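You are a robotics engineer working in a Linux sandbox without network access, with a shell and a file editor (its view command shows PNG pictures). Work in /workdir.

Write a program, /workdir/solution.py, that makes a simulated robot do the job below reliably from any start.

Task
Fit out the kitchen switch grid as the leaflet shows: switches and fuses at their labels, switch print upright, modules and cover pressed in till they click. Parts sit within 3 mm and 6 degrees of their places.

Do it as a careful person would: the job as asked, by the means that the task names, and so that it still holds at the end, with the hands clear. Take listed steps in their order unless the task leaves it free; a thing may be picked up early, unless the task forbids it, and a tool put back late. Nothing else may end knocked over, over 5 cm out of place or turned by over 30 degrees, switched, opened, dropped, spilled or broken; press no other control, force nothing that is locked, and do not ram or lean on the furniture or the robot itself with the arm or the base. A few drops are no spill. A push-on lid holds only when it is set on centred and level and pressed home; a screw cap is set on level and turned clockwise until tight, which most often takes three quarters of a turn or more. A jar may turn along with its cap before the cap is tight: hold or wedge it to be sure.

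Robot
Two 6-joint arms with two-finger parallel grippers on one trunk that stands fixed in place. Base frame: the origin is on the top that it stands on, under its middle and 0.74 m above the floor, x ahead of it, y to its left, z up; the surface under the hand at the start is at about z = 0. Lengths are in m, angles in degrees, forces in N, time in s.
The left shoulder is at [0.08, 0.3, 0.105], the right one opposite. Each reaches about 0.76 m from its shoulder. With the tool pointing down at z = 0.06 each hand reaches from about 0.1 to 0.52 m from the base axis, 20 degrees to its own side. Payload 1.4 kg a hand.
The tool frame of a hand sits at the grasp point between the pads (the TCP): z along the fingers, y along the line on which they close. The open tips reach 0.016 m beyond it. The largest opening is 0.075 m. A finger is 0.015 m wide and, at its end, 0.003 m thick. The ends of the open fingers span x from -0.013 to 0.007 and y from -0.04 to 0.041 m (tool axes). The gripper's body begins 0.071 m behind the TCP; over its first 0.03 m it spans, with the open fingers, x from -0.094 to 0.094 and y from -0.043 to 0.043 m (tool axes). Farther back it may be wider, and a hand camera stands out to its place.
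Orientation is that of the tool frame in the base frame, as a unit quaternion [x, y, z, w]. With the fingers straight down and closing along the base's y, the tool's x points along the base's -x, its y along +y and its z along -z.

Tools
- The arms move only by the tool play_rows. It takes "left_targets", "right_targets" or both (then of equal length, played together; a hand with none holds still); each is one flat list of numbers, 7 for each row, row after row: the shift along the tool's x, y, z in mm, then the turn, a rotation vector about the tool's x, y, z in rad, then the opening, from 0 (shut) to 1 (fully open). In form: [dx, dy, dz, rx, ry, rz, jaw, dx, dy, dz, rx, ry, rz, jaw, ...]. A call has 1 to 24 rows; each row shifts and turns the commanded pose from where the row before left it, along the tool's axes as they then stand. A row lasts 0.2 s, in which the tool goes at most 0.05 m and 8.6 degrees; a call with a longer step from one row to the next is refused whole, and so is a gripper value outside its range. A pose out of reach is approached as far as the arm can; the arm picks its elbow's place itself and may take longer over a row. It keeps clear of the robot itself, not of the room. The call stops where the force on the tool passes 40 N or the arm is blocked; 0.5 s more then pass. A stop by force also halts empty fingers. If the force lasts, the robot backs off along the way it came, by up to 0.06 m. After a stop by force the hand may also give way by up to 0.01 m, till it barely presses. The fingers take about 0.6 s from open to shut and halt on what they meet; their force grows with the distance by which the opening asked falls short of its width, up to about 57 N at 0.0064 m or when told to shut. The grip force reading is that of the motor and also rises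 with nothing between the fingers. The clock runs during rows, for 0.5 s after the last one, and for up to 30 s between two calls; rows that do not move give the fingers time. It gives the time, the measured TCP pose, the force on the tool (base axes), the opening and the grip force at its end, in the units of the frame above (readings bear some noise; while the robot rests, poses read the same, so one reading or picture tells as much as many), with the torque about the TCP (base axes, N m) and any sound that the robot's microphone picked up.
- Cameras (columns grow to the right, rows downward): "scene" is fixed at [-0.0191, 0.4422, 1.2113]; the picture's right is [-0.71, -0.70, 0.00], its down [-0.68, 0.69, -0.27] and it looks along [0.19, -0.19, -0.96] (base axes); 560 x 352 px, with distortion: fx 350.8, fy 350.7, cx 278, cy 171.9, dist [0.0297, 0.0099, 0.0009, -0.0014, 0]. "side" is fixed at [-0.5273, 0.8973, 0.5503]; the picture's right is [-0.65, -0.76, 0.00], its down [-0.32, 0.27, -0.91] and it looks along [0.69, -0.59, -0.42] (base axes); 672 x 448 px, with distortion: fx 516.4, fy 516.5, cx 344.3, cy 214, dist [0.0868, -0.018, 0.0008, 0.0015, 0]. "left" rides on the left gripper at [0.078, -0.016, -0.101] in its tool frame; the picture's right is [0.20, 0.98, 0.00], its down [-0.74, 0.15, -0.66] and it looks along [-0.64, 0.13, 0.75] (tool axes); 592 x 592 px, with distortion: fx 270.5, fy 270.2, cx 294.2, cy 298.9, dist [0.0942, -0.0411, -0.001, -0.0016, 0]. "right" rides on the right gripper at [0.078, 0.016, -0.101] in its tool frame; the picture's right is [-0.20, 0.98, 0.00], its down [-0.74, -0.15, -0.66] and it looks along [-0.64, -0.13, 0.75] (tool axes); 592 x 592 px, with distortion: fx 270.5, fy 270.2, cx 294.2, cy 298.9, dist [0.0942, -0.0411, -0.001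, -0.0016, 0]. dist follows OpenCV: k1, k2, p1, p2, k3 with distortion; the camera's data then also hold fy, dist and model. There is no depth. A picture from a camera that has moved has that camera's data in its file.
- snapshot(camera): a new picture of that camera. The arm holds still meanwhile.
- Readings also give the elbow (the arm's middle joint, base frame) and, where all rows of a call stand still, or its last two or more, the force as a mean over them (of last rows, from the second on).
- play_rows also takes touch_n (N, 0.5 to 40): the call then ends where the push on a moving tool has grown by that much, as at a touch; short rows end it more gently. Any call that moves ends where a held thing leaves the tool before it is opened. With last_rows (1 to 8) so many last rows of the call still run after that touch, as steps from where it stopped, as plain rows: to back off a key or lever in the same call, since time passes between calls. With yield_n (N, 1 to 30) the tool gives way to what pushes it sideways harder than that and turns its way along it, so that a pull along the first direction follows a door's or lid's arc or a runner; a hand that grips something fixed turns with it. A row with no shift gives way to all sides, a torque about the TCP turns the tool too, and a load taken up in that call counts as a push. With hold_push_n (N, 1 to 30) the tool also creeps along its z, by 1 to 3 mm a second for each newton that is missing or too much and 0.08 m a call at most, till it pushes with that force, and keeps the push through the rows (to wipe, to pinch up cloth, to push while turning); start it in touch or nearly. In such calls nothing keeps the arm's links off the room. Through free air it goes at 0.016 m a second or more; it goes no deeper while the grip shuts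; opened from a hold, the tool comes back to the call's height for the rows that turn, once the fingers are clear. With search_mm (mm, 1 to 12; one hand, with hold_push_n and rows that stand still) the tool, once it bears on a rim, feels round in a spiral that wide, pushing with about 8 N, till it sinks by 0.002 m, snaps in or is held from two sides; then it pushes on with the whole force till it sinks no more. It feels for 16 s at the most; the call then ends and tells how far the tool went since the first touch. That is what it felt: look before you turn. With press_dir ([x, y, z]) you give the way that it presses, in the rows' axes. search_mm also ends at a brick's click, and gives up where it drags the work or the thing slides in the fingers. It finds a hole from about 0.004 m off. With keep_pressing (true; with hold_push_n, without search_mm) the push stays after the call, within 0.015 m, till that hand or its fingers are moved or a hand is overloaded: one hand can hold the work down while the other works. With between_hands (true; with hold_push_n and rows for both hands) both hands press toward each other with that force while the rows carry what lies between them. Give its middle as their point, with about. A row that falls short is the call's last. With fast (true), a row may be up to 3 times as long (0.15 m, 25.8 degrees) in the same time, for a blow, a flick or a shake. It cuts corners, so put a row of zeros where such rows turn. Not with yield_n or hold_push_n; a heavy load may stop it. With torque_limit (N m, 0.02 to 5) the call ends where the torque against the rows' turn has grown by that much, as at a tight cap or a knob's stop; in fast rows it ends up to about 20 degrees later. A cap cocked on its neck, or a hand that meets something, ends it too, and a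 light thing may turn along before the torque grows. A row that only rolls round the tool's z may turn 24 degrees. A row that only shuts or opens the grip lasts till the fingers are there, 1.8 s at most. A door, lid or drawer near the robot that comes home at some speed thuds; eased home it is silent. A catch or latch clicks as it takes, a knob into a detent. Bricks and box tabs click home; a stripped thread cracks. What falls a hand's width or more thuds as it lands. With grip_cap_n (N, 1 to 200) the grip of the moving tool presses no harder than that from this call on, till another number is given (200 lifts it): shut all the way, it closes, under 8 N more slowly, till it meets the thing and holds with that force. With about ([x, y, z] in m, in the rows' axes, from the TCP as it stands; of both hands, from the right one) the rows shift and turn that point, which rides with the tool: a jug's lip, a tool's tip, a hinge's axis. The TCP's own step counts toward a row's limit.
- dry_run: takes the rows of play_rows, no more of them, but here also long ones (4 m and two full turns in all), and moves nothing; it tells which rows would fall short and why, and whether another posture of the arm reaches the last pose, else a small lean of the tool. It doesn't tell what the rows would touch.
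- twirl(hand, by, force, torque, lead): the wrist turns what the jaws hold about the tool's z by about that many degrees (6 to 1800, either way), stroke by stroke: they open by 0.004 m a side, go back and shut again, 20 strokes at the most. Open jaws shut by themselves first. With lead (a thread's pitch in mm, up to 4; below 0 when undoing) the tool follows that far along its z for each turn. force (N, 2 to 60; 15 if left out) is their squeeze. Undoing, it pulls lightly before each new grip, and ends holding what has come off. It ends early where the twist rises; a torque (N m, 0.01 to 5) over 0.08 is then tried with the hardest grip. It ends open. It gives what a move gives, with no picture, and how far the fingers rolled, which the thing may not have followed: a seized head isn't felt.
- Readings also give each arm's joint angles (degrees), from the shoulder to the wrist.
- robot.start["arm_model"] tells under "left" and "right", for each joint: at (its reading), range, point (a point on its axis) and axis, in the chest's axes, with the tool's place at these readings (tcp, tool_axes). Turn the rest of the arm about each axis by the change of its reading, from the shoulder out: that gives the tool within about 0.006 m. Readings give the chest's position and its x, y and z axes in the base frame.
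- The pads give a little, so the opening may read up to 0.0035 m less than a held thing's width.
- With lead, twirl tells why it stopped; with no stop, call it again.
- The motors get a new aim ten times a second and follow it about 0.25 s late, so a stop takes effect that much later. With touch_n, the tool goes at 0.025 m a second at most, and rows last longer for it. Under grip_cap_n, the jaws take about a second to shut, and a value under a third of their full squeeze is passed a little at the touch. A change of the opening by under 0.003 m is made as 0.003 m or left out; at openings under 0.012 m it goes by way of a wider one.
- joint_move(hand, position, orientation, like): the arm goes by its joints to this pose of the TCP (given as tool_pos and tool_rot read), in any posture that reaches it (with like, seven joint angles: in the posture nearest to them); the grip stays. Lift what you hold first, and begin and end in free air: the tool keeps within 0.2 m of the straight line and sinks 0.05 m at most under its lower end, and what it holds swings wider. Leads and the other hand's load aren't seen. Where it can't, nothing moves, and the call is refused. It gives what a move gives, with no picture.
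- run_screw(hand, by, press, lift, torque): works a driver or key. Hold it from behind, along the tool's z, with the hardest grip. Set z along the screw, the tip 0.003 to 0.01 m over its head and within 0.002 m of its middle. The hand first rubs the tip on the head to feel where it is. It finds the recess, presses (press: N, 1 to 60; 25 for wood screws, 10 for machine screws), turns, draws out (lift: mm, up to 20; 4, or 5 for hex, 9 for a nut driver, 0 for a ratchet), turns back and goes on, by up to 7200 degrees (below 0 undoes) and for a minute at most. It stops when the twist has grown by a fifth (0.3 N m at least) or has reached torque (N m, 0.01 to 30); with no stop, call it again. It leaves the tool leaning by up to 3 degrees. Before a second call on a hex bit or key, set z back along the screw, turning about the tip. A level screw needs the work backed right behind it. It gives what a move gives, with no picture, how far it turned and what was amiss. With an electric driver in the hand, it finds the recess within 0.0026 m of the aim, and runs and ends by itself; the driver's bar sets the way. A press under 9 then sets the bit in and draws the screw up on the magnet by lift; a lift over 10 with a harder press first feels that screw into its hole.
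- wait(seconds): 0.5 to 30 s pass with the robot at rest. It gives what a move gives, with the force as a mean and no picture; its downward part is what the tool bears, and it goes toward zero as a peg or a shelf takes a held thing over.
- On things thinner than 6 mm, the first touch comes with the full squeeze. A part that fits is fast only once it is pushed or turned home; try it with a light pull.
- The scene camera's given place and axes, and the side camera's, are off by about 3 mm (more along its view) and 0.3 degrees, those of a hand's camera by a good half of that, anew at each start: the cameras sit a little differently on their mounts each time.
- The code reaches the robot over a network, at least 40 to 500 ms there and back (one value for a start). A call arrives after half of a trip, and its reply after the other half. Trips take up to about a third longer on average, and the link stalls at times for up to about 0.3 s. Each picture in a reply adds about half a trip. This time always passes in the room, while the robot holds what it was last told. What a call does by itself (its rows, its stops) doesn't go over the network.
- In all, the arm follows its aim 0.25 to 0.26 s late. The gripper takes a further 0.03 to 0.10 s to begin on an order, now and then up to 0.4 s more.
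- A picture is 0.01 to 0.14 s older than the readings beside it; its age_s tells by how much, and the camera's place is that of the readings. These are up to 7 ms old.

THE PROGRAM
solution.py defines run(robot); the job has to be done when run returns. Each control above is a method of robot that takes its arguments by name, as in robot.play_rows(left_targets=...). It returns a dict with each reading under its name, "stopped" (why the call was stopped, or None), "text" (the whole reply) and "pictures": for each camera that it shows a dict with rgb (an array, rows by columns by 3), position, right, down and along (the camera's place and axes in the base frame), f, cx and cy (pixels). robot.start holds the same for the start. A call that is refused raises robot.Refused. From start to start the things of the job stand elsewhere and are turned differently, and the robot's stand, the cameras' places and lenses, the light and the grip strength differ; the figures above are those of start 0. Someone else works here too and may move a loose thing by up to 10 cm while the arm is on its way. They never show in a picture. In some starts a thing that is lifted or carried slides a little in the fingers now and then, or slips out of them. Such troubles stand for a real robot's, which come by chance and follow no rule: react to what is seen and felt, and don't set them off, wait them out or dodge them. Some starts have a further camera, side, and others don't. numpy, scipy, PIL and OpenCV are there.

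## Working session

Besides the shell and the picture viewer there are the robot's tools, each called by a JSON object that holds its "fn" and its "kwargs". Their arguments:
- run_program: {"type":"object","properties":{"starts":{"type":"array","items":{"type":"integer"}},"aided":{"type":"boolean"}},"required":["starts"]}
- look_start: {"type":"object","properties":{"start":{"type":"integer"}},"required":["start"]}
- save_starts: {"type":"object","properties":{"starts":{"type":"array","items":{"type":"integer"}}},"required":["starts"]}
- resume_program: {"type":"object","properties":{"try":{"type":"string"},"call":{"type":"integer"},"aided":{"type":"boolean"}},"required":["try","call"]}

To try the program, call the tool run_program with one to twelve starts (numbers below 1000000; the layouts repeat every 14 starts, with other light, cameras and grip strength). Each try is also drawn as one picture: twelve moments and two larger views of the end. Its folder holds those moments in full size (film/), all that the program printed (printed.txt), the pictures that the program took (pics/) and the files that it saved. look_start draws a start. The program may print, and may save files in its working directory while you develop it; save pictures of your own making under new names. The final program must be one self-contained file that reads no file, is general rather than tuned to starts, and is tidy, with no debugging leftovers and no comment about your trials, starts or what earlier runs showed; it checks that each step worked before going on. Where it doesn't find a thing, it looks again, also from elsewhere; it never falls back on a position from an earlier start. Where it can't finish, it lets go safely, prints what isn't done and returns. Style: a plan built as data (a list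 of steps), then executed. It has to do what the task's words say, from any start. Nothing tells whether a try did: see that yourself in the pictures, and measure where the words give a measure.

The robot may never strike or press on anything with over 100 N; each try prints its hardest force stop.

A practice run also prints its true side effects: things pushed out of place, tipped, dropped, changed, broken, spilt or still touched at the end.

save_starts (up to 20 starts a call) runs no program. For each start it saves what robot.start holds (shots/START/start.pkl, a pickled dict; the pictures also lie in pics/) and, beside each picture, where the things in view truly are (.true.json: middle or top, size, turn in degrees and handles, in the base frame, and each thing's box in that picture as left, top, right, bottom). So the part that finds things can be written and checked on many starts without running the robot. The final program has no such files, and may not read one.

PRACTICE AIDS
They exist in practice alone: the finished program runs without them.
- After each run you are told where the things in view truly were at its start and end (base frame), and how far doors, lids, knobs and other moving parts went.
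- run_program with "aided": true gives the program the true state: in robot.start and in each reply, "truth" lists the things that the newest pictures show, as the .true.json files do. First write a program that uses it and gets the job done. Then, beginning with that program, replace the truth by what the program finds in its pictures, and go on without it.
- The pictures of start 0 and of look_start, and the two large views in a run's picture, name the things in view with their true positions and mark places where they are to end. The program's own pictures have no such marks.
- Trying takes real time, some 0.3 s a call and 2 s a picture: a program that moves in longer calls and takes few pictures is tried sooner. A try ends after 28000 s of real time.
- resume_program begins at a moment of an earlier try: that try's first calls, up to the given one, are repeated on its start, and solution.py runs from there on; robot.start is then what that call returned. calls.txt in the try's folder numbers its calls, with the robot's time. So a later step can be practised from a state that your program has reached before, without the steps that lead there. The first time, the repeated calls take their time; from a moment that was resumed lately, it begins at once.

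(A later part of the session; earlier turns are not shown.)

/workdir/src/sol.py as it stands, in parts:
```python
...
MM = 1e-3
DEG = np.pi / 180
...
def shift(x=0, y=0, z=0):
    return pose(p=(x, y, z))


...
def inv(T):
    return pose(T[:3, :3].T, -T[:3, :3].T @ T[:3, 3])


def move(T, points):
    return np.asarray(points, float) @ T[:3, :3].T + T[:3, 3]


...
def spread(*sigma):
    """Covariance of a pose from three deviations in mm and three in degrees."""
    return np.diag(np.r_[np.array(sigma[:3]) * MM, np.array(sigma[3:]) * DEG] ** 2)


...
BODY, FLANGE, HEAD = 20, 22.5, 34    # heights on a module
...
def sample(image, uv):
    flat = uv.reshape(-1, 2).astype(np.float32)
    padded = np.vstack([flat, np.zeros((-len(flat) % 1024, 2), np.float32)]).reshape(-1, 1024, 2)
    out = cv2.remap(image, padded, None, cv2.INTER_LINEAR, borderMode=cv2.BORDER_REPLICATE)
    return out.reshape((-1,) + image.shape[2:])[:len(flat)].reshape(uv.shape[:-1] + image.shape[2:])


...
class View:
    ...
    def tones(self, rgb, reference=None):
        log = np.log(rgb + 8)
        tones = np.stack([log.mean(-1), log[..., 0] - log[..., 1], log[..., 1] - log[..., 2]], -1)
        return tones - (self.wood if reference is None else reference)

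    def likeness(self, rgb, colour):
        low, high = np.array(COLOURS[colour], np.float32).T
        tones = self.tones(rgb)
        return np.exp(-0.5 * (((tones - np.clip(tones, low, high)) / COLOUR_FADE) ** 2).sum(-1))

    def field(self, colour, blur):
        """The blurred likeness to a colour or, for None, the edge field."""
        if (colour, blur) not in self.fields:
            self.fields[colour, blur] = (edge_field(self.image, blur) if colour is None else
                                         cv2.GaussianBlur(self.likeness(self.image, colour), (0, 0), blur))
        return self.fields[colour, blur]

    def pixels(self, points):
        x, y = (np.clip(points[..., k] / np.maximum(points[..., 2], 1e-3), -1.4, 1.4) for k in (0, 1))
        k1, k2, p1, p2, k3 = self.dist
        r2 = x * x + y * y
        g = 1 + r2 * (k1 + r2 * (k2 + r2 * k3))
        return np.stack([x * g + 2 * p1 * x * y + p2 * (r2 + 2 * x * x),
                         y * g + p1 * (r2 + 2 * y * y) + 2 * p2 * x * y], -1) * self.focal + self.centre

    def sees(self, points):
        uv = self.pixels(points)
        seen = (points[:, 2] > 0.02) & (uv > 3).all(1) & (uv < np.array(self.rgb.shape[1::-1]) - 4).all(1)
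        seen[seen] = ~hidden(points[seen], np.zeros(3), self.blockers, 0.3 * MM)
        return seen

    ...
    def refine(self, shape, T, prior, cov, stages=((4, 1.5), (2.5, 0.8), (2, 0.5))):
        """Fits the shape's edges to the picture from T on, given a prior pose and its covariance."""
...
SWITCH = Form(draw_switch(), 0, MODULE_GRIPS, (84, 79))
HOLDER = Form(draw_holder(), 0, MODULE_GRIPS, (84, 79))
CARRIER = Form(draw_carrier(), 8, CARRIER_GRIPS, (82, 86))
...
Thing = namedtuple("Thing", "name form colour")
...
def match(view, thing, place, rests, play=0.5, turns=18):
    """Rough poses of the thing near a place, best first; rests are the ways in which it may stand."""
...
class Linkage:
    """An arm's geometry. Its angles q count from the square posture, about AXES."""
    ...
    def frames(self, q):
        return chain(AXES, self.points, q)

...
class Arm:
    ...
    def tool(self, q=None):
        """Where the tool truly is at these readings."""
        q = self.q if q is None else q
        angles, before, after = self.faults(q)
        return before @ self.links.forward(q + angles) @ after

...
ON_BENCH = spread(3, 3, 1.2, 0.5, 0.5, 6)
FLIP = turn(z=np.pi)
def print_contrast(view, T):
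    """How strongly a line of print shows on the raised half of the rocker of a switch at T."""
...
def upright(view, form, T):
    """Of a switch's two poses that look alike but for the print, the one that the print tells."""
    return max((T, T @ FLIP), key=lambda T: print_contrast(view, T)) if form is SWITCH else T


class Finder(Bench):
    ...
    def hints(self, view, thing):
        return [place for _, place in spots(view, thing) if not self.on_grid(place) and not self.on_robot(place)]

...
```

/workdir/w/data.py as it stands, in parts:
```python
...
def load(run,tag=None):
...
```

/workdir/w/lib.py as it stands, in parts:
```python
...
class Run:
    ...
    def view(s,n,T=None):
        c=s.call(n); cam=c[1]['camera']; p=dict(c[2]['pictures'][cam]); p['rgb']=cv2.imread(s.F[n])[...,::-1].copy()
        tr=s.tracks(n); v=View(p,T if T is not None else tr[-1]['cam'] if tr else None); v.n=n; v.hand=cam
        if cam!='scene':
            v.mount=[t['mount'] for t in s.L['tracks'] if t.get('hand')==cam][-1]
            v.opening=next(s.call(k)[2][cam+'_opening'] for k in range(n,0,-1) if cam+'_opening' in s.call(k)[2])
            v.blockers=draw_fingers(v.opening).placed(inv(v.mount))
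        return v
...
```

View /workdir/w/a.png

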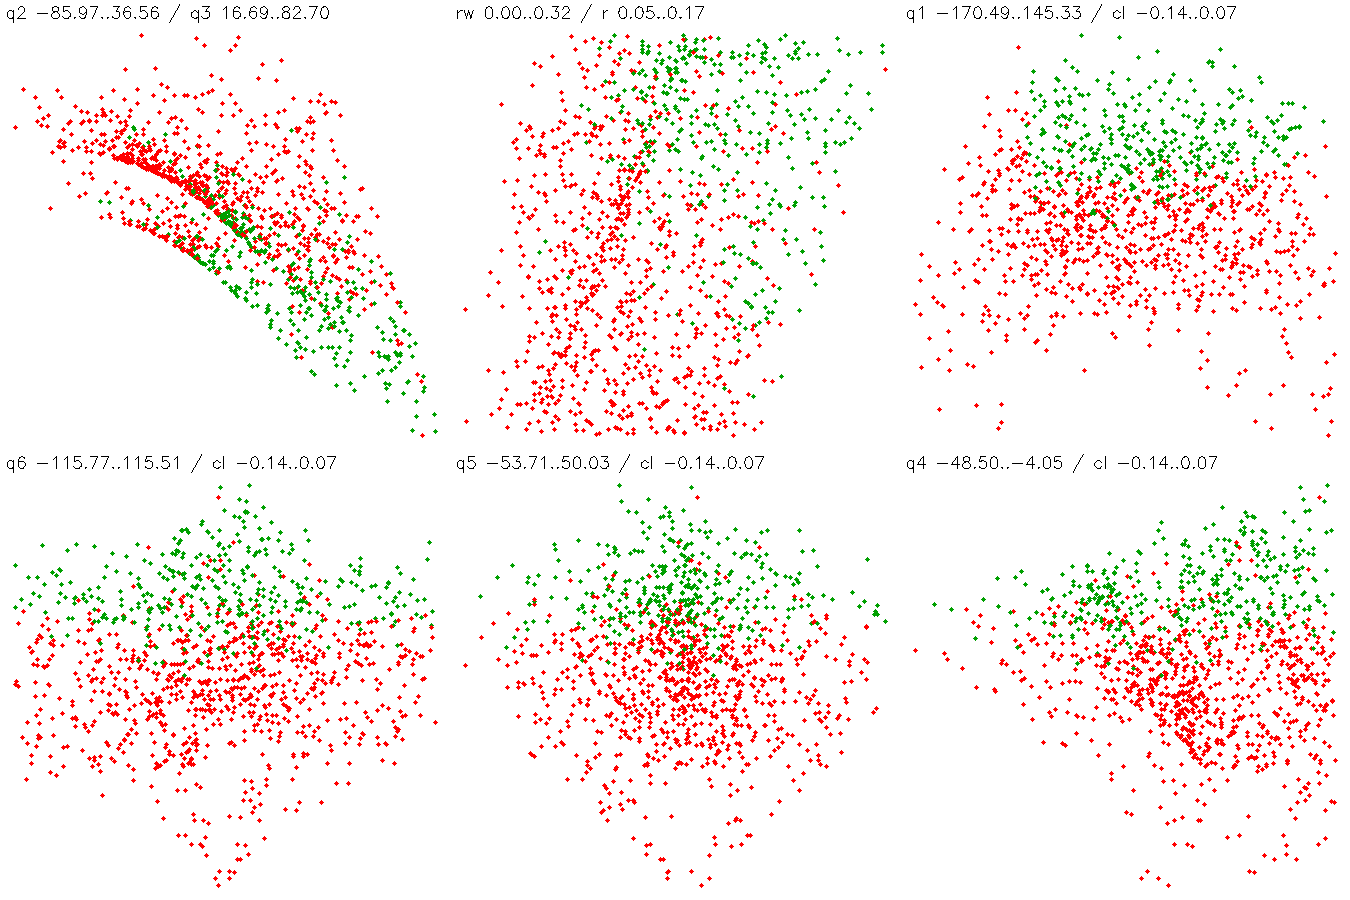

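```bash
cd /workdir/w && cat > t31.py <<'E'
from lib import *
from scipy.optimize import minimize
D=pickle.load(open('../runs/012_start4/dry.pkl','rb')); out=D['out']
Ls={h:Linkage(D['start'],h) for h in ('left','right')}
ok=np.array([not('3 (' in o[4]['text'].split('(row')[0]+'(') for o in out]); P=np.array([o[3] for o in out]); Q=np.array([o[1] for o in out])
T=np.array([shift(*-Ls[o[0]].base)@o[2] for o in out])
for k in np.argsort(P[:,0]):
    if ok[k] and P[k,0]<.1 and P[k,2]<.03: print(out[k][0],round(P[k,0],3),'bearing,spin,lean',(P[k,[1,3,4]]/DEG).round(),'q',(Q[k]/DEG).round())
# richer model: balls against a box on the base, the turret, the upper arm and the mast
fr=[Ls[o[0]].frames(o[1]) for o in out]
B=np.array([Ls[o[0]].base for o in out])
sh=np.array([move(f[1],Ls[o[0]].points[1]) for f,o in zip(fr,out)])-B; el=np.array([move(f[2],Ls[o[0]].points[2]) for f,o in zip(fr,out)])-B
def seg(c,a,b):
    a,b=a[:,None],b[:,None]; t=np.clip(((c-a)*(b-a)).sum(-1)/((b-a)**2).sum(-1),0,1); return np.linalg.norm(c-a-t[...,None]*(b-a),axis=-1)
def parts(x):
    Bs=x[10:].reshape(-1,4); c=np.einsum('nij,kj->nki',T[:,:3,:3],Bs[:,:3])+T[:,None,:3,3]
    box=np.linalg.norm(np.maximum(np.abs(c-(x[0],0,0))-np.abs(x[1:4]),0),axis=-1)-x[4]
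    up=seg(c,sh,el)-x[5]; tur=seg(c,sh*(0,0,.5),sh)-x[6]
    mast=seg(c,-B,-B+(0,0,.9))-x[7]
    return np.stack([box,up,tur,mast],-1)-Bs[:,3,None]
def clear(x): return parts(x).min((1,2))
rnd=np.random.default_rng(0)
for B0 in ([(0,25,10,20),(0,-25,10,20),(-40,35,-85,40),(-40,-35,-85,40),(82,0,-112,40),(-44,0,-140,40)],[(0,0,0,30),(-40,0,-80,60),(80,0,-100,40)])*2:
    x=np.r_[0,.04,.04,.06,.01,.04,.05,.04,0,0,np.ravel(B0)*MM]; x0=x.copy(); x=x+rnd.normal(0,.01,len(x))
    for s in (.01,.004,.002):
        x=minimize(lambda x:np.logaddexp(0,-clear(x)*(2*ok-1)/s).sum()+((x-x0)**2).sum()/.05**2,x,method='L-BFGS-B').x
    c=clear(x); print((x[:8]/MM).round(),(x[10:].reshape(-1,4)/MM).round().tolist(),'false ok',((c>0)&~ok).sum(),np.sort(c[~ok])[-3:]/MM,'false no',((c<0)&ok).sum(),np.sort(c[ok])[:3]/MM)
E
python t31.py
```

```text
right 0.068 bearing,spin,lean [-19.  -2. -52.] q [-20.  26.  38. -12.   0.  -0.]
right 0.084 bearing,spin,lean [ -7.  27. -37.] q [ 10.  11.  42. -17.  -6.   8.]
left 0.085 bearing,spin,lean [-51.  36. -41.] q [-28.  15.  41. -16.  -8.  10.]
left 0.086 bearing,spin,lean [ -4.  28. -12.] q [ 10. -18.  52. -23.  -3.  14.]
left 0.088 bearing,spin,lean [-28.  -6. -48.] q [-32.  25.  35. -11.   2.  -1.]
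left 0.088 bearing,spin,lean [ 72. -33. -39.] q [ 51.  13.  41. -16.   8. -10.]
right 0.089 bearing,spin,lean [-54.  58. -43.] q [-16.  14.  44. -17. -14.  15.]
left 0.09 bearing,spin,lean [ -6.  72. -49.] q [ 42.  18.  45. -17. -18.  16.]
right 0.09 bearing,spin,lean [-33.  28. -40.] q [-15.  16.  39. -15.  -7.   8.]
left 0.091 bearing,spin,lean [-34.  25.  -0.] q [-25. -31.  56. -25.  -0.  17.]
left 0.092 bearing,spin,lean [-45.  63. -28.] q [ -7.  -3.  50. -21. -12.  23.]
left 0.092 bearing,spin,lean [-53.  72. -53.] q [ -5.  23.  43. -16. -19.  15.]
right 0.093 bearing,spin,lean [-59.  60. -47.] q [-20.  19.  42. -16. -15.  15.]
right 0.094 bearing,spin,lean [-36.  57. -53.] q [  1.  26.  39. -13. -15.  12.]
left 0.095 bearing,spin,lean [-50.  68. -38.] q [ -7.   7.  47. -19. -16.  21.]
left 0.095 bearing,spin,lean [ 25.  -1. -51.] q [24. 29. 31. -9.  0. -0.]
right 0.096 bearing,spin,lean [ 46. -49. -20.] q [ 20.  -9.  50. -22.   8. -22.]
[-6. 18. 76. 51. 23. 22. 42. 54.] [[8.0, 46.0, 8.0, 6.0], [5.0, -32.0, -4.0, 21.0], [-27.0, 26.0, -65.0, 49.0], [-32.0, -29.0, -71.0, 49.0], [98.0, 0.0, -108.0, 21.0], [-62.0, 17.0, -136.0, 54.0]] false ok 33 [13.19 13.82 14.77] false no 31 [-11.39 -10.6   -9.04]
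[ 2. 11. 69. 31. 24.  9. 36. 68.] [[-6.0, -34.0, 8.0, 25.0], [-38.0, 3.0, -54.0, 79.0], [90.0, 4.0, -87.0, 22.0]] false ok 37 [12.02 16.46 17.38] false no 40 [-19.78 -17.34 -17.25]
[-15.  22.  75.  47.  27.  41.  40.  50.] [[17.0, 40.0, 14.0, -1.0], [11.0, -41.0, 8.0, 8.0], [-18.0, 34.0, -63.0, 41.0], [-40.0, -3.0, -71.0, 72.0], [87.0, 1.0, -179.0, 39.0], [-64.0, 17.0, -134.0, 57.0]] false ok 24 [10.14 11.64 12.19] false no 24 [-19.13 -15.25 -14.24]
[-10.  10.  72.  13.  32.  11.  32.  64.] [[-3.0, -1.0, -6.0, 23.0], [-36.0, 2.0, -50.0, 83.0], [86.0, 3.0, -82.0, 25.0]] false ok 35 [ 9.88 11.89 15.3 ] false no 39 [-21.94 -19.4  -19.37]
```

```bash
cd /workdir/w && cat > t32.py <<'E'
from lib import *
def top(form):
    if form is SWITCH:
        x,y=np.meshgrid(np.linspace(-7,7,6),np.linspace(-11,11,10)); return np.stack([x,y,37.15+.116*y],-1).reshape(-1,3)*MM
    if form is HOLDER: return np.array([(s*9,y,HEAD) for s in (-1,1) for y in np.linspace(-15,15,12)])*MM
pocket=np.array([(x,y,HEAD) for x in (-2,0,2) for y in np.linspace(-9,9,7)])*MM
def local(v,W):
    a=np.arange(48)*np.pi/24; p=move(inv(v.T)@W,np.vstack([np.c_[r*np.cos(a),r*np.sin(a),0*a] for r in (.035,.045,.055)])); p=p[v.sees(p)]
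    c=sample(v.image,v.pixels(p)); t=v.tones(c)[v.likeness(c,'wood')>.5]; return np.median(t,0) if len(t) else np.zeros(3)
for st in (0,4):
    r=Run(11,st); seen=set()
    for t in r.L['tracks']:
        if t.get('grid',True) or t['n'] in seen: continue
        seen.add(t['n']); v=r.view(t['n']); W=v.T@t['T']; form=SWITCH if t['npts']==len(SWITCH.shape.points) else HOLDER
        f=lambda P:np.median(v.tones(sample(v.image,v.pixels(move(t['T'],P)))),0)
        print(st,t['n'],'S' if form is SWITCH else 'H',round(t['score'],2),(W[:2,3]*1000).round(),'top',f(top(form)),'loc',local(v,W)[0].round(2),'pocket-rim',(f(pocket)-f(top(HOLDER)))[[0,2]],'print',round(print_contrast(v,t['T']),2),round(print_contrast(v,t['T']@FLIP),2))
E
python t32.py
```

```text
0 19 S 0.45 [411. 421.] top [-0.6   0.79 -0.15] loc -0.14 pocket-rim [ 0.04 -0.02] print 0.35 0.01
0 21 S 0.55 [409. 421.] top [-0.53  0.76 -0.15] loc -0.07 pocket-rim [ 0.19 -0.06] print 0.39 0.02
0 50 S 0.57 [132. 485.] top [-0.8  -0.17 -0.27] loc -0.05 pocket-rim [ 0.12 -0.04] print 0.67 0.02
0 52 S 0.59 [131. 486.] top [-0.71 -0.18 -0.29] loc 0.02 pocket-rim [ 0.24 -0.04] print 0.82 0.12
0 87 S 0.47 [226.  -9.] top [-0.43 -0.15 -0.16] loc 0.19 pocket-rim [-1.21  0.13] print 0.29 0.09
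0 89 S 0.47 [227. -11.] top [-0.57 -0.15 -0.21] loc 0.17 pocket-rim [-1.04  0.04] print 0.22 0.11
0 136 S 0.47 [249. 652.] top [-0.4   0.07  0.98] loc -0.18 pocket-rim [-0.04  0.12] print 0.31 0.01
0 138 S 0.58 [247. 650.] top [-0.64  0.06  1.  ] loc -0.39 pocket-rim [ 0.32 -0.11] print 0.26 0.01
0 169 S 0.5 [116. 541.] top [-0.31 -0.74  0.1 ] loc 0.11 pocket-rim [ 0.07 -0.  ] print 0.34 0.01
0 171 S 0.52 [117. 542.] top [-0.25 -0.75  0.09] loc 0.2 pocket-rim [ 0.06 -0.02] print 0.38 0.02
0 194 S 0.52 [322. 459.] top [-0.27 -0.6  -0.78] loc -0.07 pocket-rim [ 0.05 -0.02] print 0.33 0.01
0 196 S 0.61 [322. 460.] top [-0.39 -0.57 -0.75] loc -0.13 pocket-rim [0.19 0.01] print 0.31 0.05
0 223 H 0.65 [246.  52.] top [ 0.36 -0.19 -0.28] loc 0.01 pocket-rim [-1.39  0.9 ] print 0.37 0.13
0 225 H 0.63 [245.  51.] top [-0.24 -0.09 -0.19] loc -0.1 pocket-rim [-0.95  0.04] print 0.33 0.08
0 256 H 0.64 [197. 119.] top [ 0.69 -0.14 -0.24] loc 0.31 pocket-rim [-1.21  0.14] print 0.2 0.1
0 258 H 0.6 [197. 118.] top [ 0.28 -0.07 -0.14] loc 0.28 pocket-rim [-0.91 -0.  ] print 0.23 0.08
0 308 H 0.62 [157.  61.] top [ 0.33 -0.18 -0.28] loc -0.05 pocket-rim [-1.19  0.1 ] print 0.29 0.12
0 310 H 0.62 [157.  60.] top [ 0.31 -0.14 -0.22] loc 0.29 pocket-rim [-1.13  0.04] print 0.36 0.1
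0 340 H 0.64 [92. 75.] top [ 0.42 -0.2  -0.27] loc -0.05 pocket-rim [-1.1   0.09] print 0.26 0.07
0 342 H 0.64 [93. 75.] top [ 0.09 -0.13 -0.22] loc -0.15 pocket-rim [-1.11  0.05] print 0.39 0.07
0 385 H 0.64 [122. 200.] top [ 0.5  -0.22 -0.34] loc 0.12 pocket-rim [-1.22  0.42] print 0.26 0.13
0 393 H 0.62 [123. 200.] top [ 0.51 -0.22 -0.34] loc 0.12 pocket-rim [-1.22  0.49] print 0.34 0.14
0 399 H 0.66 [123. 200.] top [ 0.49 -0.22 -0.33] loc 0.11 pocket-rim [-1.21  0.4 ] print 0.27 0.13
0 403 H 0.6 [124. 201.] top [ 0.02 -0.14 -0.21] loc -0.08 pocket-rim [-1.13  0.87] print 0.14 0.29
0 410 H 0.65 [122. 200.] top [ 0.5  -0.22 -0.33] loc 0.11 pocket-rim [-1.24  0.38] print 0.33 0.13
4 20 S 0.41 [270.  65.] top [-0.73  0.73 -0.14] loc -0.35 pocket-rim [ 0.06 -0.01] print 0.36 0.01
4 22 S 0.48 [269.  65.] top [-0.9   0.79 -0.11] loc -0.47 pocket-rim [ 0.16 -0.05] print 0.43 0.03
4 50 S 0.43 [109. -46.] top [-0.76 -0.17 -0.28] loc 0.16 pocket-rim [ 0.07 -0.02] print 0.85 0.03
4 52 S 0.49 [109. -46.] top [-0.56 -0.19 -0.32] loc 0.43 pocket-rim [ 0.07 -0.03] print 0.95 0.05
4 106 S 0.42 [ 258. -413.] top [-0.31 -0.14 -0.2 ] loc -0.06 pocket-rim [-1.16  0.11] print 0.34 0.1
4 108 S 0.43 [ 260. -414.] top [-0.69 -0.14 -0.18] loc -0.01 pocket-rim [-0.93  0.03] print 0.08 0.37
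4 167 S 0.42 [184. 126.] top [-0.24  0.03  0.97] loc -0.04 pocket-rim [0.08 0.03] print 0.25 0.01
4 169 S 0.44 [184. 126.] top [-0.44  0.04  0.95] loc -0.16 pocket-rim [ 0.21 -0.11] print 0.23 0.02
4 191 S 0.46 [205.   9.] top [-0.52 -0.72  0.12] loc -0.09 pocket-rim [0.05 0.  ] print 0.4 0.02
4 193 S 0.51 [205.   9.] top [-0.7  -0.72  0.13] loc -0.2 pocket-rim [ 0.14 -0.02] print 0.42 0.03
4 222 S 0.42 [397. -80.] top [-0.39 -0.56 -0.74] loc -0.18 pocket-rim [ 0.07 -0.  ] print 0.29 0.02
4 224 S 0.48 [397. -80.] top [-0.4  -0.6  -0.76] loc -0.13 pocket-rim [ 0.09 -0.01] print 0.35 0.02
4 250 H 0.54 [ 209. -357.] top [ 0.38 -0.18 -0.27] loc -0.11 pocket-rim [-1.33  0.24] print 0.41 0.04
4 252 H 0.54 [ 210. -357.] top [-0.01 -0.14 -0.22] loc -0.27 pocket-rim [-0.99  0.04] print 0.07 0.41
4 283 H 0.55 [ 181. -406.] top [ 0.34 -0.17 -0.27] loc -0.03 pocket-rim [-1.29  0.23] print 0.42 0.04
4 285 H 0.06 [ 164. -407.] top [ 0.31 -0.06 -0.08] loc 0.2 pocket-rim [-0.01 -0.  ] print 0.01 0.04
4 291 H 0.57 [ 196. -498.] top [ 0.42 -0.2  -0.29] loc 0.01 pocket-rim [-1.2   0.13] print 0.45 0.07
4 293 H 0.56 [ 195. -499.] top [-0.07 -0.1  -0.17] loc -0.12 pocket-rim [-1.06  0.04] print 0.11 0.34
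4 328 H 0.57 [  74. -489.] top [ 0.3  -0.19 -0.26] loc 0.15 pocket-rim [-1.09  0.11] print 0.34 0.04
4 330 H 0.56 [  74. -489.] top [-0.07 -0.16 -0.21] loc -0.08 pocket-rim [-1.08  0.05] print 0.05 0.46
4 359 H 0.53 [  98. -428.] top [ 0.28 -0.19 -0.24] loc 0.15 pocket-rim [-1.11  0.2 ] print 0.09 0.5
4 365 H 0.47 [  97. -429.] top [-0.08 -0.13 -0.19] loc -0.07 pocket-rim [-1.13  0.66] print 0.14 0.27
4 383 H 0.59 [ 396. -151.] top [ 0.35 -0.18 -0.26] loc -0.15 pocket-rim [-1.4   0.72] print 0.43 0.1
4 385 H 0.56 [ 396. -151.] top [ 0.5  -0.17 -0.3 ] loc 0.04 pocket-rim [-0.72  0.  ] print 0.12 0.32
4 447 H 0.51 [ 132. -344.] top [ 0.33 -0.17 -0.27] loc -0.04 pocket-rim [-1.51  0.78] print 0.14 0.12
4 453 H 0.53 [ 132. -344.] top [ 0.33 -0.17 -0.27] loc -0.04 pocket-rim [-1.53  0.77] print 0.14 0.14
```

```bash
cd /workdir && python w/ov.py 11:0 395,412 2 0.9 0,0,592,592 raw
```

```text
(no output)
```

View /workdir/w/a.png

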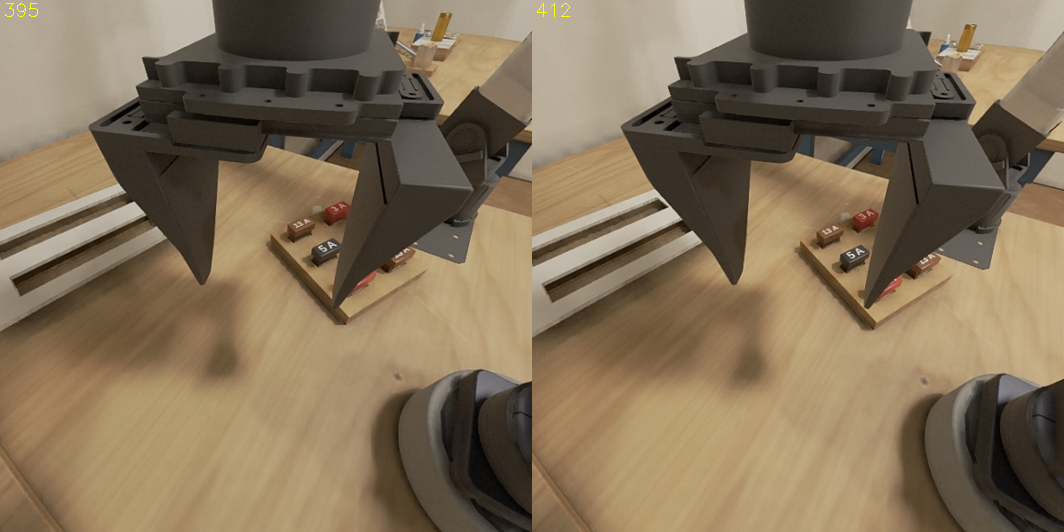

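```bash
cd /workdir/w && cat >> lib.py <<'E'
import os
def load_ck(run,st,k):
    f=glob.glob(f'/workdir/runs/{run:03d}_start{st}/ck{k:02d}_*.pkl')[0]
    class Un(pickle.Unpickler):
        def persistent_load(s,i): return None if i=='robot' else getattr(sol,i)
    return Un(open(f,'rb')).load()[0]
E
cat > t33.py <<'E'
from lib import *
def lattice(xs,ys,z):
    x,y=np.meshgrid(xs,ys); return np.stack([x,y,z(y) if callable(z) else z+0*x],-1).reshape(-1,3)*MM
FACE={id(SWITCH):lattice(np.linspace(-7,7,6),np.linspace(-11,11,10),lambda y:37.15+.116*y),id(HOLDER):lattice((-9,9),np.linspace(-15,15,12),HEAD),id(CARRIER):lattice((-6.5,6.5),np.linspace(-13,13,10),30)}
POCKET=lattice((-2,0,2),np.linspace(-9,9,7),HEAD)
def outline(view,shape,T,colour):
    inside=np.zeros(view.rgb.shape[:2],np.uint8)
    for c in shape.corners: cv2.fillConvexPoly(inside,cv2.convexHull((view.pixels(move(T,c))*8).round().astype(np.int32)),1,shift=3)
    rim=cv2.dilate(inside,np.ones((9,9)))-cv2.dilate(inside,np.ones((3,3)))
    f=view.field(colour,0.5); return f[cv2.erode(inside,np.ones((3,3)))>0].mean(),f[rim>0].mean()
TR={0:dict(red=[(409,421)],black=[(131,486)],grey=[(318,566)],yellow=[(247,650)],green=[(117,542)],blue=[(322,460)],white=[(122,200),(157,60),(92,75),(246,52),(197,119),(226,-9)],cred=[(120,-86),(179,-178)],cbrown=[(137,-158),(204,-125),(96,-139)],cblack=[(162,-106)]),
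4:dict(red=[(269,65)],black=[(109,-46)],grey=[(264,133)],yellow=[(184,126)],green=[(205,9)],blue=[(397,-80)],white=[(258,-413),(209,-357),(181,-406),(196,-498),(74,-489),(98,-428),(396,-151),(132,-344)],cred=[(103,-615),(212,-614)],cbrown=[(174,-639),(181,-565),(135,-664)],cblack=[(142,-590)])}
rows=[]
things=[Thing('s',SWITCH,c) for c in ('red','black','grey','yellow','green','blue')]+[Thing('h',HOLDER,'white')]+[Thing('c',CARRIER,c) for c in ('red','brown','black')]
st=int(sys.argv[1]); job=load_ck(11,st,11)
for v in job.views:
    v.T=v.arm.tool(v.q)@v.arm.camera; T=inv(v.T)
    for th in things:
        for place in job.hints(v,th)[:6]:
            if np.linalg.norm(place-v.T[:3,3])>.36: continue
            sh=th.form.shape; hue='plain' if th.colour in('black','grey','white') else th.colour
            finds=match(v,th._replace(colour=hue),place,[shift(z=th.form.rest*MM)])[:3]
            poses=[upright(v,th.form,T@f.W) for f in finds if f.colour>.2]
            fits=[v.refine(sh,s,s,ON_BENCH+spread(0,0,6*(th.form is CARRIER)+2,1,1,0)) for s in poses]
            if not fits: continue
            b=max(fits,key=lambda f:f.score); X=upright(v,th.form,b.T); W=v.T@X
            lab,d=min(((k,np.linalg.norm(W[:2,3]*1000-p)) for k,ps in TR[st].items() for p in ps),key=lambda a:a[1])
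            f=lambda P:np.median(v.tones(sample(v.image,v.pixels(move(X,P)))),0)
            rows.append((st,v.n,th.name,th.colour,lab if d<25 else '-',d,np.linalg.norm(X[:3,3]),b.score,finds[0].colour,*outline(v,sh,X,hue),*f(FACE[id(th.form)]),(f(POCKET)-f(FACE[id(HOLDER)]))[0],print_contrast(v,X),v.sees(move(X,FACE[id(th.form)])).mean()))
pickle.dump(rows,open(f'rows{st}.pkl','wb'))
E
(python t33.py 0 2>/dev/null & python t33.py 4 2>/dev/null; wait); python - <<'E'
import pickle,numpy as np
np.set_printoptions(precision=2,suppress=True,linewidth=200)
R=pickle.load(open('/workdir/w/rows0.pkl','rb'))+pickle.load(open('/workdir/w/rows4.pkl','rb'))
print('dist edge col in rim tone3 pocket print seen')
import collections
G=collections.defaultdict(list)
for r in R:
    right=r[4]==('c' if r[2]=='c' else '')+r[3]
    if r[-1]<.9: continue
    if right: G[r[2],r[3],'TRUE'].append(r[6:-1])
    elif r[7]>.28 and r[9]-r[10]>.35: G[r[2],r[3],r[4]].append(r[6:-1])
for k in sorted(G):
    a=np.array(G[k]); print(k,len(a),*(np.percentile(a,[10,50,90],0)[[0,2]] if len(a)>1 else a))
E
```

```text
dist edge col in rim tone3 pocket print seen
('c', 'black', '-') 1 [ 0.3   0.31  0.39  1.    0.48 -0.71 -0.17 -0.26 -0.54  0.37]
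('c', 'black', 'TRUE') 14 [ 0.31  0.4   0.34  0.42  0.   -0.81 -0.13 -0.24 -0.22  0.26] [ 0.35  0.53  0.52  0.6   0.15 -0.46 -0.09 -0.18  0.27  0.77]
('c', 'black', 'black') 6 [ 0.23  0.29  0.35  0.73  0.23 -0.8  -0.15 -0.23 -0.84  0.21] [ 0.34  0.44  0.48  0.96  0.48 -0.38 -0.05 -0.11 -0.48  0.45]
('c', 'black', 'white') 18 [ 0.23  0.3   0.35  0.78  0.24 -0.39 -0.17 -0.26 -0.18  0.04] [ 0.3   0.4   0.45  0.97  0.52  0.67 -0.1  -0.18  0.92  0.58]
('c', 'brown', '-') 4 [ 0.22  0.38  0.28  0.53  0.13 -1.13  0.07  0.05 -0.47  0.05] [ 0.31  0.46  0.38  0.7   0.27 -0.66  0.12  0.12 -0.03  0.1 ]
('c', 'brown', 'TRUE') 14 [ 0.28  0.35  0.29  0.49  0.09 -0.63  0.09 -0.01 -0.15  0.15] [ 0.35  0.46  0.47  0.7   0.29 -0.24  0.15  0.05  0.28  0.42]
('c', 'red', 'TRUE') 17 [ 0.28  0.38  0.51  0.61  0.   -0.55  0.45 -0.2  -0.17  0.14] [ 0.36  0.54  0.61  0.7   0.02 -0.01  0.59 -0.1   0.14  0.38]
('h', 'white', 'TRUE') 45 [ 0.23  0.53  0.35  0.73  0.01  0.26 -0.22 -0.3  -1.33  0.06] [ 0.29  0.65  0.82  0.97  0.52  0.71 -0.15 -0.24 -1.05  0.44]
('h', 'white', 'black') 3 [ 0.24  0.38  0.62  0.73  0.04 -0.91 -0.16 -0.26  0.03  0.73] [ 0.32  0.52  0.76  0.92  0.09 -0.79 -0.11 -0.21  0.11  0.86]
('h', 'white', 'cblack') 1 [ 0.28  0.31  0.37  0.39  0.   -0.06 -0.06 -0.01 -0.05  0.73]
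('h', 'white', 'grey') 3 [ 0.24  0.29  0.8   0.99  0.01 -0.28 -0.19 -0.29  0.02  0.21] [ 0.31  0.38  0.88  1.    0.09 -0.09 -0.17 -0.25  0.1   0.3 ]
('s', 'black', 'TRUE') 4 [ 0.24  0.46  0.58  0.65  0.02 -0.79 -0.17 -0.28  0.08  0.45] [ 0.36  0.56  0.77  0.91  0.09 -0.72 -0.15 -0.24  0.22  0.78]
('s', 'black', 'cblack') 1 [ 0.28  0.28  0.4   0.44  0.   -0.02 -0.13 -0.18 -0.46  0.79]
('s', 'black', 'grey') 1 [ 0.28  0.29  0.53  0.79  0.25 -0.36 -0.2  -0.28  0.04  0.05]
('s', 'black', 'white') 35 [ 0.23  0.35  0.38  0.77  0.03 -0.59 -0.18 -0.25 -1.23  0.1 ] [ 0.32  0.48  0.78  0.99  0.48  0.15 -0.1  -0.15 -1.    0.58]
('s', 'blue', 'TRUE') 10 [ 0.23  0.37  0.68  0.93  0.   -0.4  -0.57 -0.76  0.04  0.29] [ 0.33  0.53  0.93  0.99  0.   -0.23 -0.48 -0.71  0.18  0.43]
('s', 'green', 'TRUE') 3 [ 0.24  0.47  0.9   0.98  0.   -0.48 -0.74  0.1   0.07  0.34] [ 0.26  0.5   0.92  0.99  0.   -0.31 -0.7   0.12  0.08  0.39]
('s', 'grey', '-') 2 [ 0.29  0.31  0.63  0.95  0.27 -0.2  -0.12 -0.18  0.01  0.12] [ 0.3   0.32  0.65  0.98  0.3   0.06 -0.07 -0.14  0.02  0.16]
('s', 'grey', 'TRUE') 7 [ 0.23  0.22  0.6   0.88  0.01 -0.39 -0.2  -0.3  -0.    0.19] [ 0.35  0.45  0.9   1.    0.2  -0.07 -0.17 -0.27  0.13  0.28]
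('s', 'grey', 'black') 4 [ 0.24  0.46  0.58  0.65  0.02 -0.79 -0.17 -0.28  0.08  0.44] [ 0.36  0.57  0.76  0.91  0.09 -0.72 -0.15 -0.24  0.21  0.78]
('s', 'grey', 'white') 33 [ 0.24  0.36  0.35  0.73  0.   -0.59 -0.16 -0.23 -1.21  0.1 ] [ 0.29  0.48  0.78  0.97  0.51 -0.03 -0.08 -0.14 -0.99  0.52]
('s', 'red', 'TRUE') 6 [ 0.23  0.41  0.75  0.94  0.   -0.89  0.62 -0.15  0.07  0.29] [ 0.35  0.47  0.88  0.95  0.   -0.37  0.76 -0.1   0.13  0.37]
('s', 'red', 'cred') 1 [ 0.35  0.34  0.39  0.4   0.    0.1   0.12 -0.04 -0.    0.22]
('s', 'yellow', 'TRUE') 3 [ 0.23  0.43  0.88  0.97  0.   -0.37  0.02  0.88 -0.02  0.25] [ 0.25  0.48  0.89  0.99  0.01 -0.09  0.06  0.97  0.28  0.3 ]
```

```bash
cd /workdir && for r in 011_start0 011_start4; do echo == $r; grep -E "snap|seated|False" runs/$r/log.txt | cut -c1-120 | paste - - | sed 's/  */ /g'; done; grep -A100 "=== step 3 " runs/011_start4/log.txt | grep -E "press|  \[" | head -12 | cut -c1-120
```

```text
== 011_start0
[40] press 15 [302.93 359.83 66.03] [-2. -1.4 16. ] snap	[44] seated 0.62 [ 0.07 0.23 0.56 -0.33 -0.59 0.07]
[76] press 15 [302.25 333.57 65.33] [ 0.7 -1.2 15.7] snap	[80] seated 0.62 [-0.01 0.18 0.43 -0.36 -0.77 0.14]
[129] [-0.11 -0.75 1.5 -0.15 0.27 -0.04] [2.1 1.5 1.9] False	[132] seated 0.49 [ 0.05 -0.39 1.64 0.63 0.26 -0.09]
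[163] press 20 [300.94 282.98 62.02] [-0.2 -0.1 20.9] snap	[167] seated 0.58 [-0.32 0.18 0.57 0.07 -0.33 0.08]
[188] press 20 [300.66 256.85 64.16] [ 2. -0.5 22.6] snap	[192] seated 0.59 [-0.01 0.13 -0.04 -0.25 -0.54 0.01]
[216] press 15 [300.57 231.06 63.78] [-0.8 1. 16.1] snap	[220] seated 0.65 [ 0.24 0.09 0.55 -0.06 -0.37 -0.15]
[248] press 25 [232.98 365.08 62.02] [-3.8 1. 24.6] snap	[252] seated 0.62 [ 0.1 -0.05 0.24 -0.13 0.52 -0.02]
[302] press 20 [234.27 340.14 64.88] [ 1.6 -2.4 19.5] snap	[306] seated 0.71 [ 0.12 -0.02 -0.19 0.08 -0.64 0.08]
[333] press 25 [231.68 307.72 63.3 ] [-1.3 -1.1 26.9] snap	[337] seated 0.68 [-0.07 -0.16 0.67 -0.04 -0. -0.14]
[361] press 20 [232.59 281.85 63.71] [-1.2 -0.2 21.7] snap	[365] seated 0.69 [ 0.02 -0.15 0.43 -0.32 0.31 -0.21]
== 011_start4
[44] press 20 [ 286.91 -128.76 61.54] [-1.6 -1.2 18.6] snap	[48] seated 0.48 [-0.18 0.18 -0.14 -0.14 -0.65 -0.23]
[97] press 20 [ 287.64 -154.83 62. ] [-1.9 0.7 18.7] snap	[101] seated 0.46 [-0.17 0.31 0.11 -0.43 -0.85 0.02]
[161] [ 1.53 0.14 0.69 0.25 0.03 -0.07] [-1.8 -1.2 4.1] False	[164] seated 0.44 [0.07 0.12 1.82 0.28 0.02 0.05]
[185] press 15 [ 287.18 -206.34 63.03] [ 0.1 -0.3 13.4] snap	[189] seated 0.49 [-0.47 0.2 0.03 -0.04 -0.4 0.05]
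[216] press 20 [ 287.02 -232.33 62.61] [-0.1 -0.8 18.5] snap	[220] seated 0.44 [ 0.26 -0.35 2.47 0.49 0.36 -0.1 ]
[243] press 20 [ 286.59 -257.82 63.63] [-0.3 -0.5 18. ] snap	[247] seated 0.51 [-0.17 -0.14 0.02 -0.22 -0.22 -0.32]
[276] press 20 [ 219.01 -130.7 64.54] [ 0.9 0.4 22. ] snap	[280] seated 0.61 [-0. -0.07 0.66 0.11 -0.14 0.08]
[315] press 25 [ 218.21 -155.5 61.83] [-2.1 1. 24.1] snap	[319] seated 0.63 [-0. -0.02 0.48 -0.1 0.11 0.24]
[352] press 30 [ 217.65 -182.49 60.89] [-1.1 -0.7 24.7] snap	[356] seated 0.63 [-0.02 0.03 0.29 -0.07 0.15 0.14]
[404] press 20 [ 219.17 -207.47 65.75] [-0.3 -0.6 19.9] snap	[408] seated 0.63 [-0.03 -0.03 -0.15 -0.2 -0.21 0.03]
[154]     [ 0.04 -0.41  7.5  -0.04  0.06  0.02] [-0.4 -0.4  1. ] 
[155]     [ 0.1  -0.44  1.47 -0.12  0.04  0.02] [ 0.2 -0.5  3. ] 
[156]     press 10 [ 287.27 -178.21   64.73] [-0.1  0.3 13.2] 
[157]     press 15 [ 286.7  -178.67   64.18] [-1.3  0.2 16.8] 
[158]     press 20 [ 285.6  -179.06   62.7 ] [-0.8  0.  20.5] 
[159]     press 25 [ 283.89 -180.09   59.05] [-0.5  0.4 23.5] 
[160]     press 30 [ 283.52 -180.28   58.  ] [-2.9  1.  26.8] 
[161]     [ 1.53  0.14  0.69  0.25  0.03 -0.07] [-1.8 -1.2  4.1] False
[182]     [-0.54  0.42 12.01  0.03  0.04  0.3 ] [0.4 1.5 6.2] 
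[183]     [-0.67  0.41  5.72  0.27  0.17  0.3 ] [-0.5  0.3  6.4] 
[184]     press 10 [ 287.38 -206.87   67.47] [-1.7  1.2 13.9] 
[185]     press 15 [ 287.18 -206.34   63.03] [ 0.1 -0.3 13.4] snap
```

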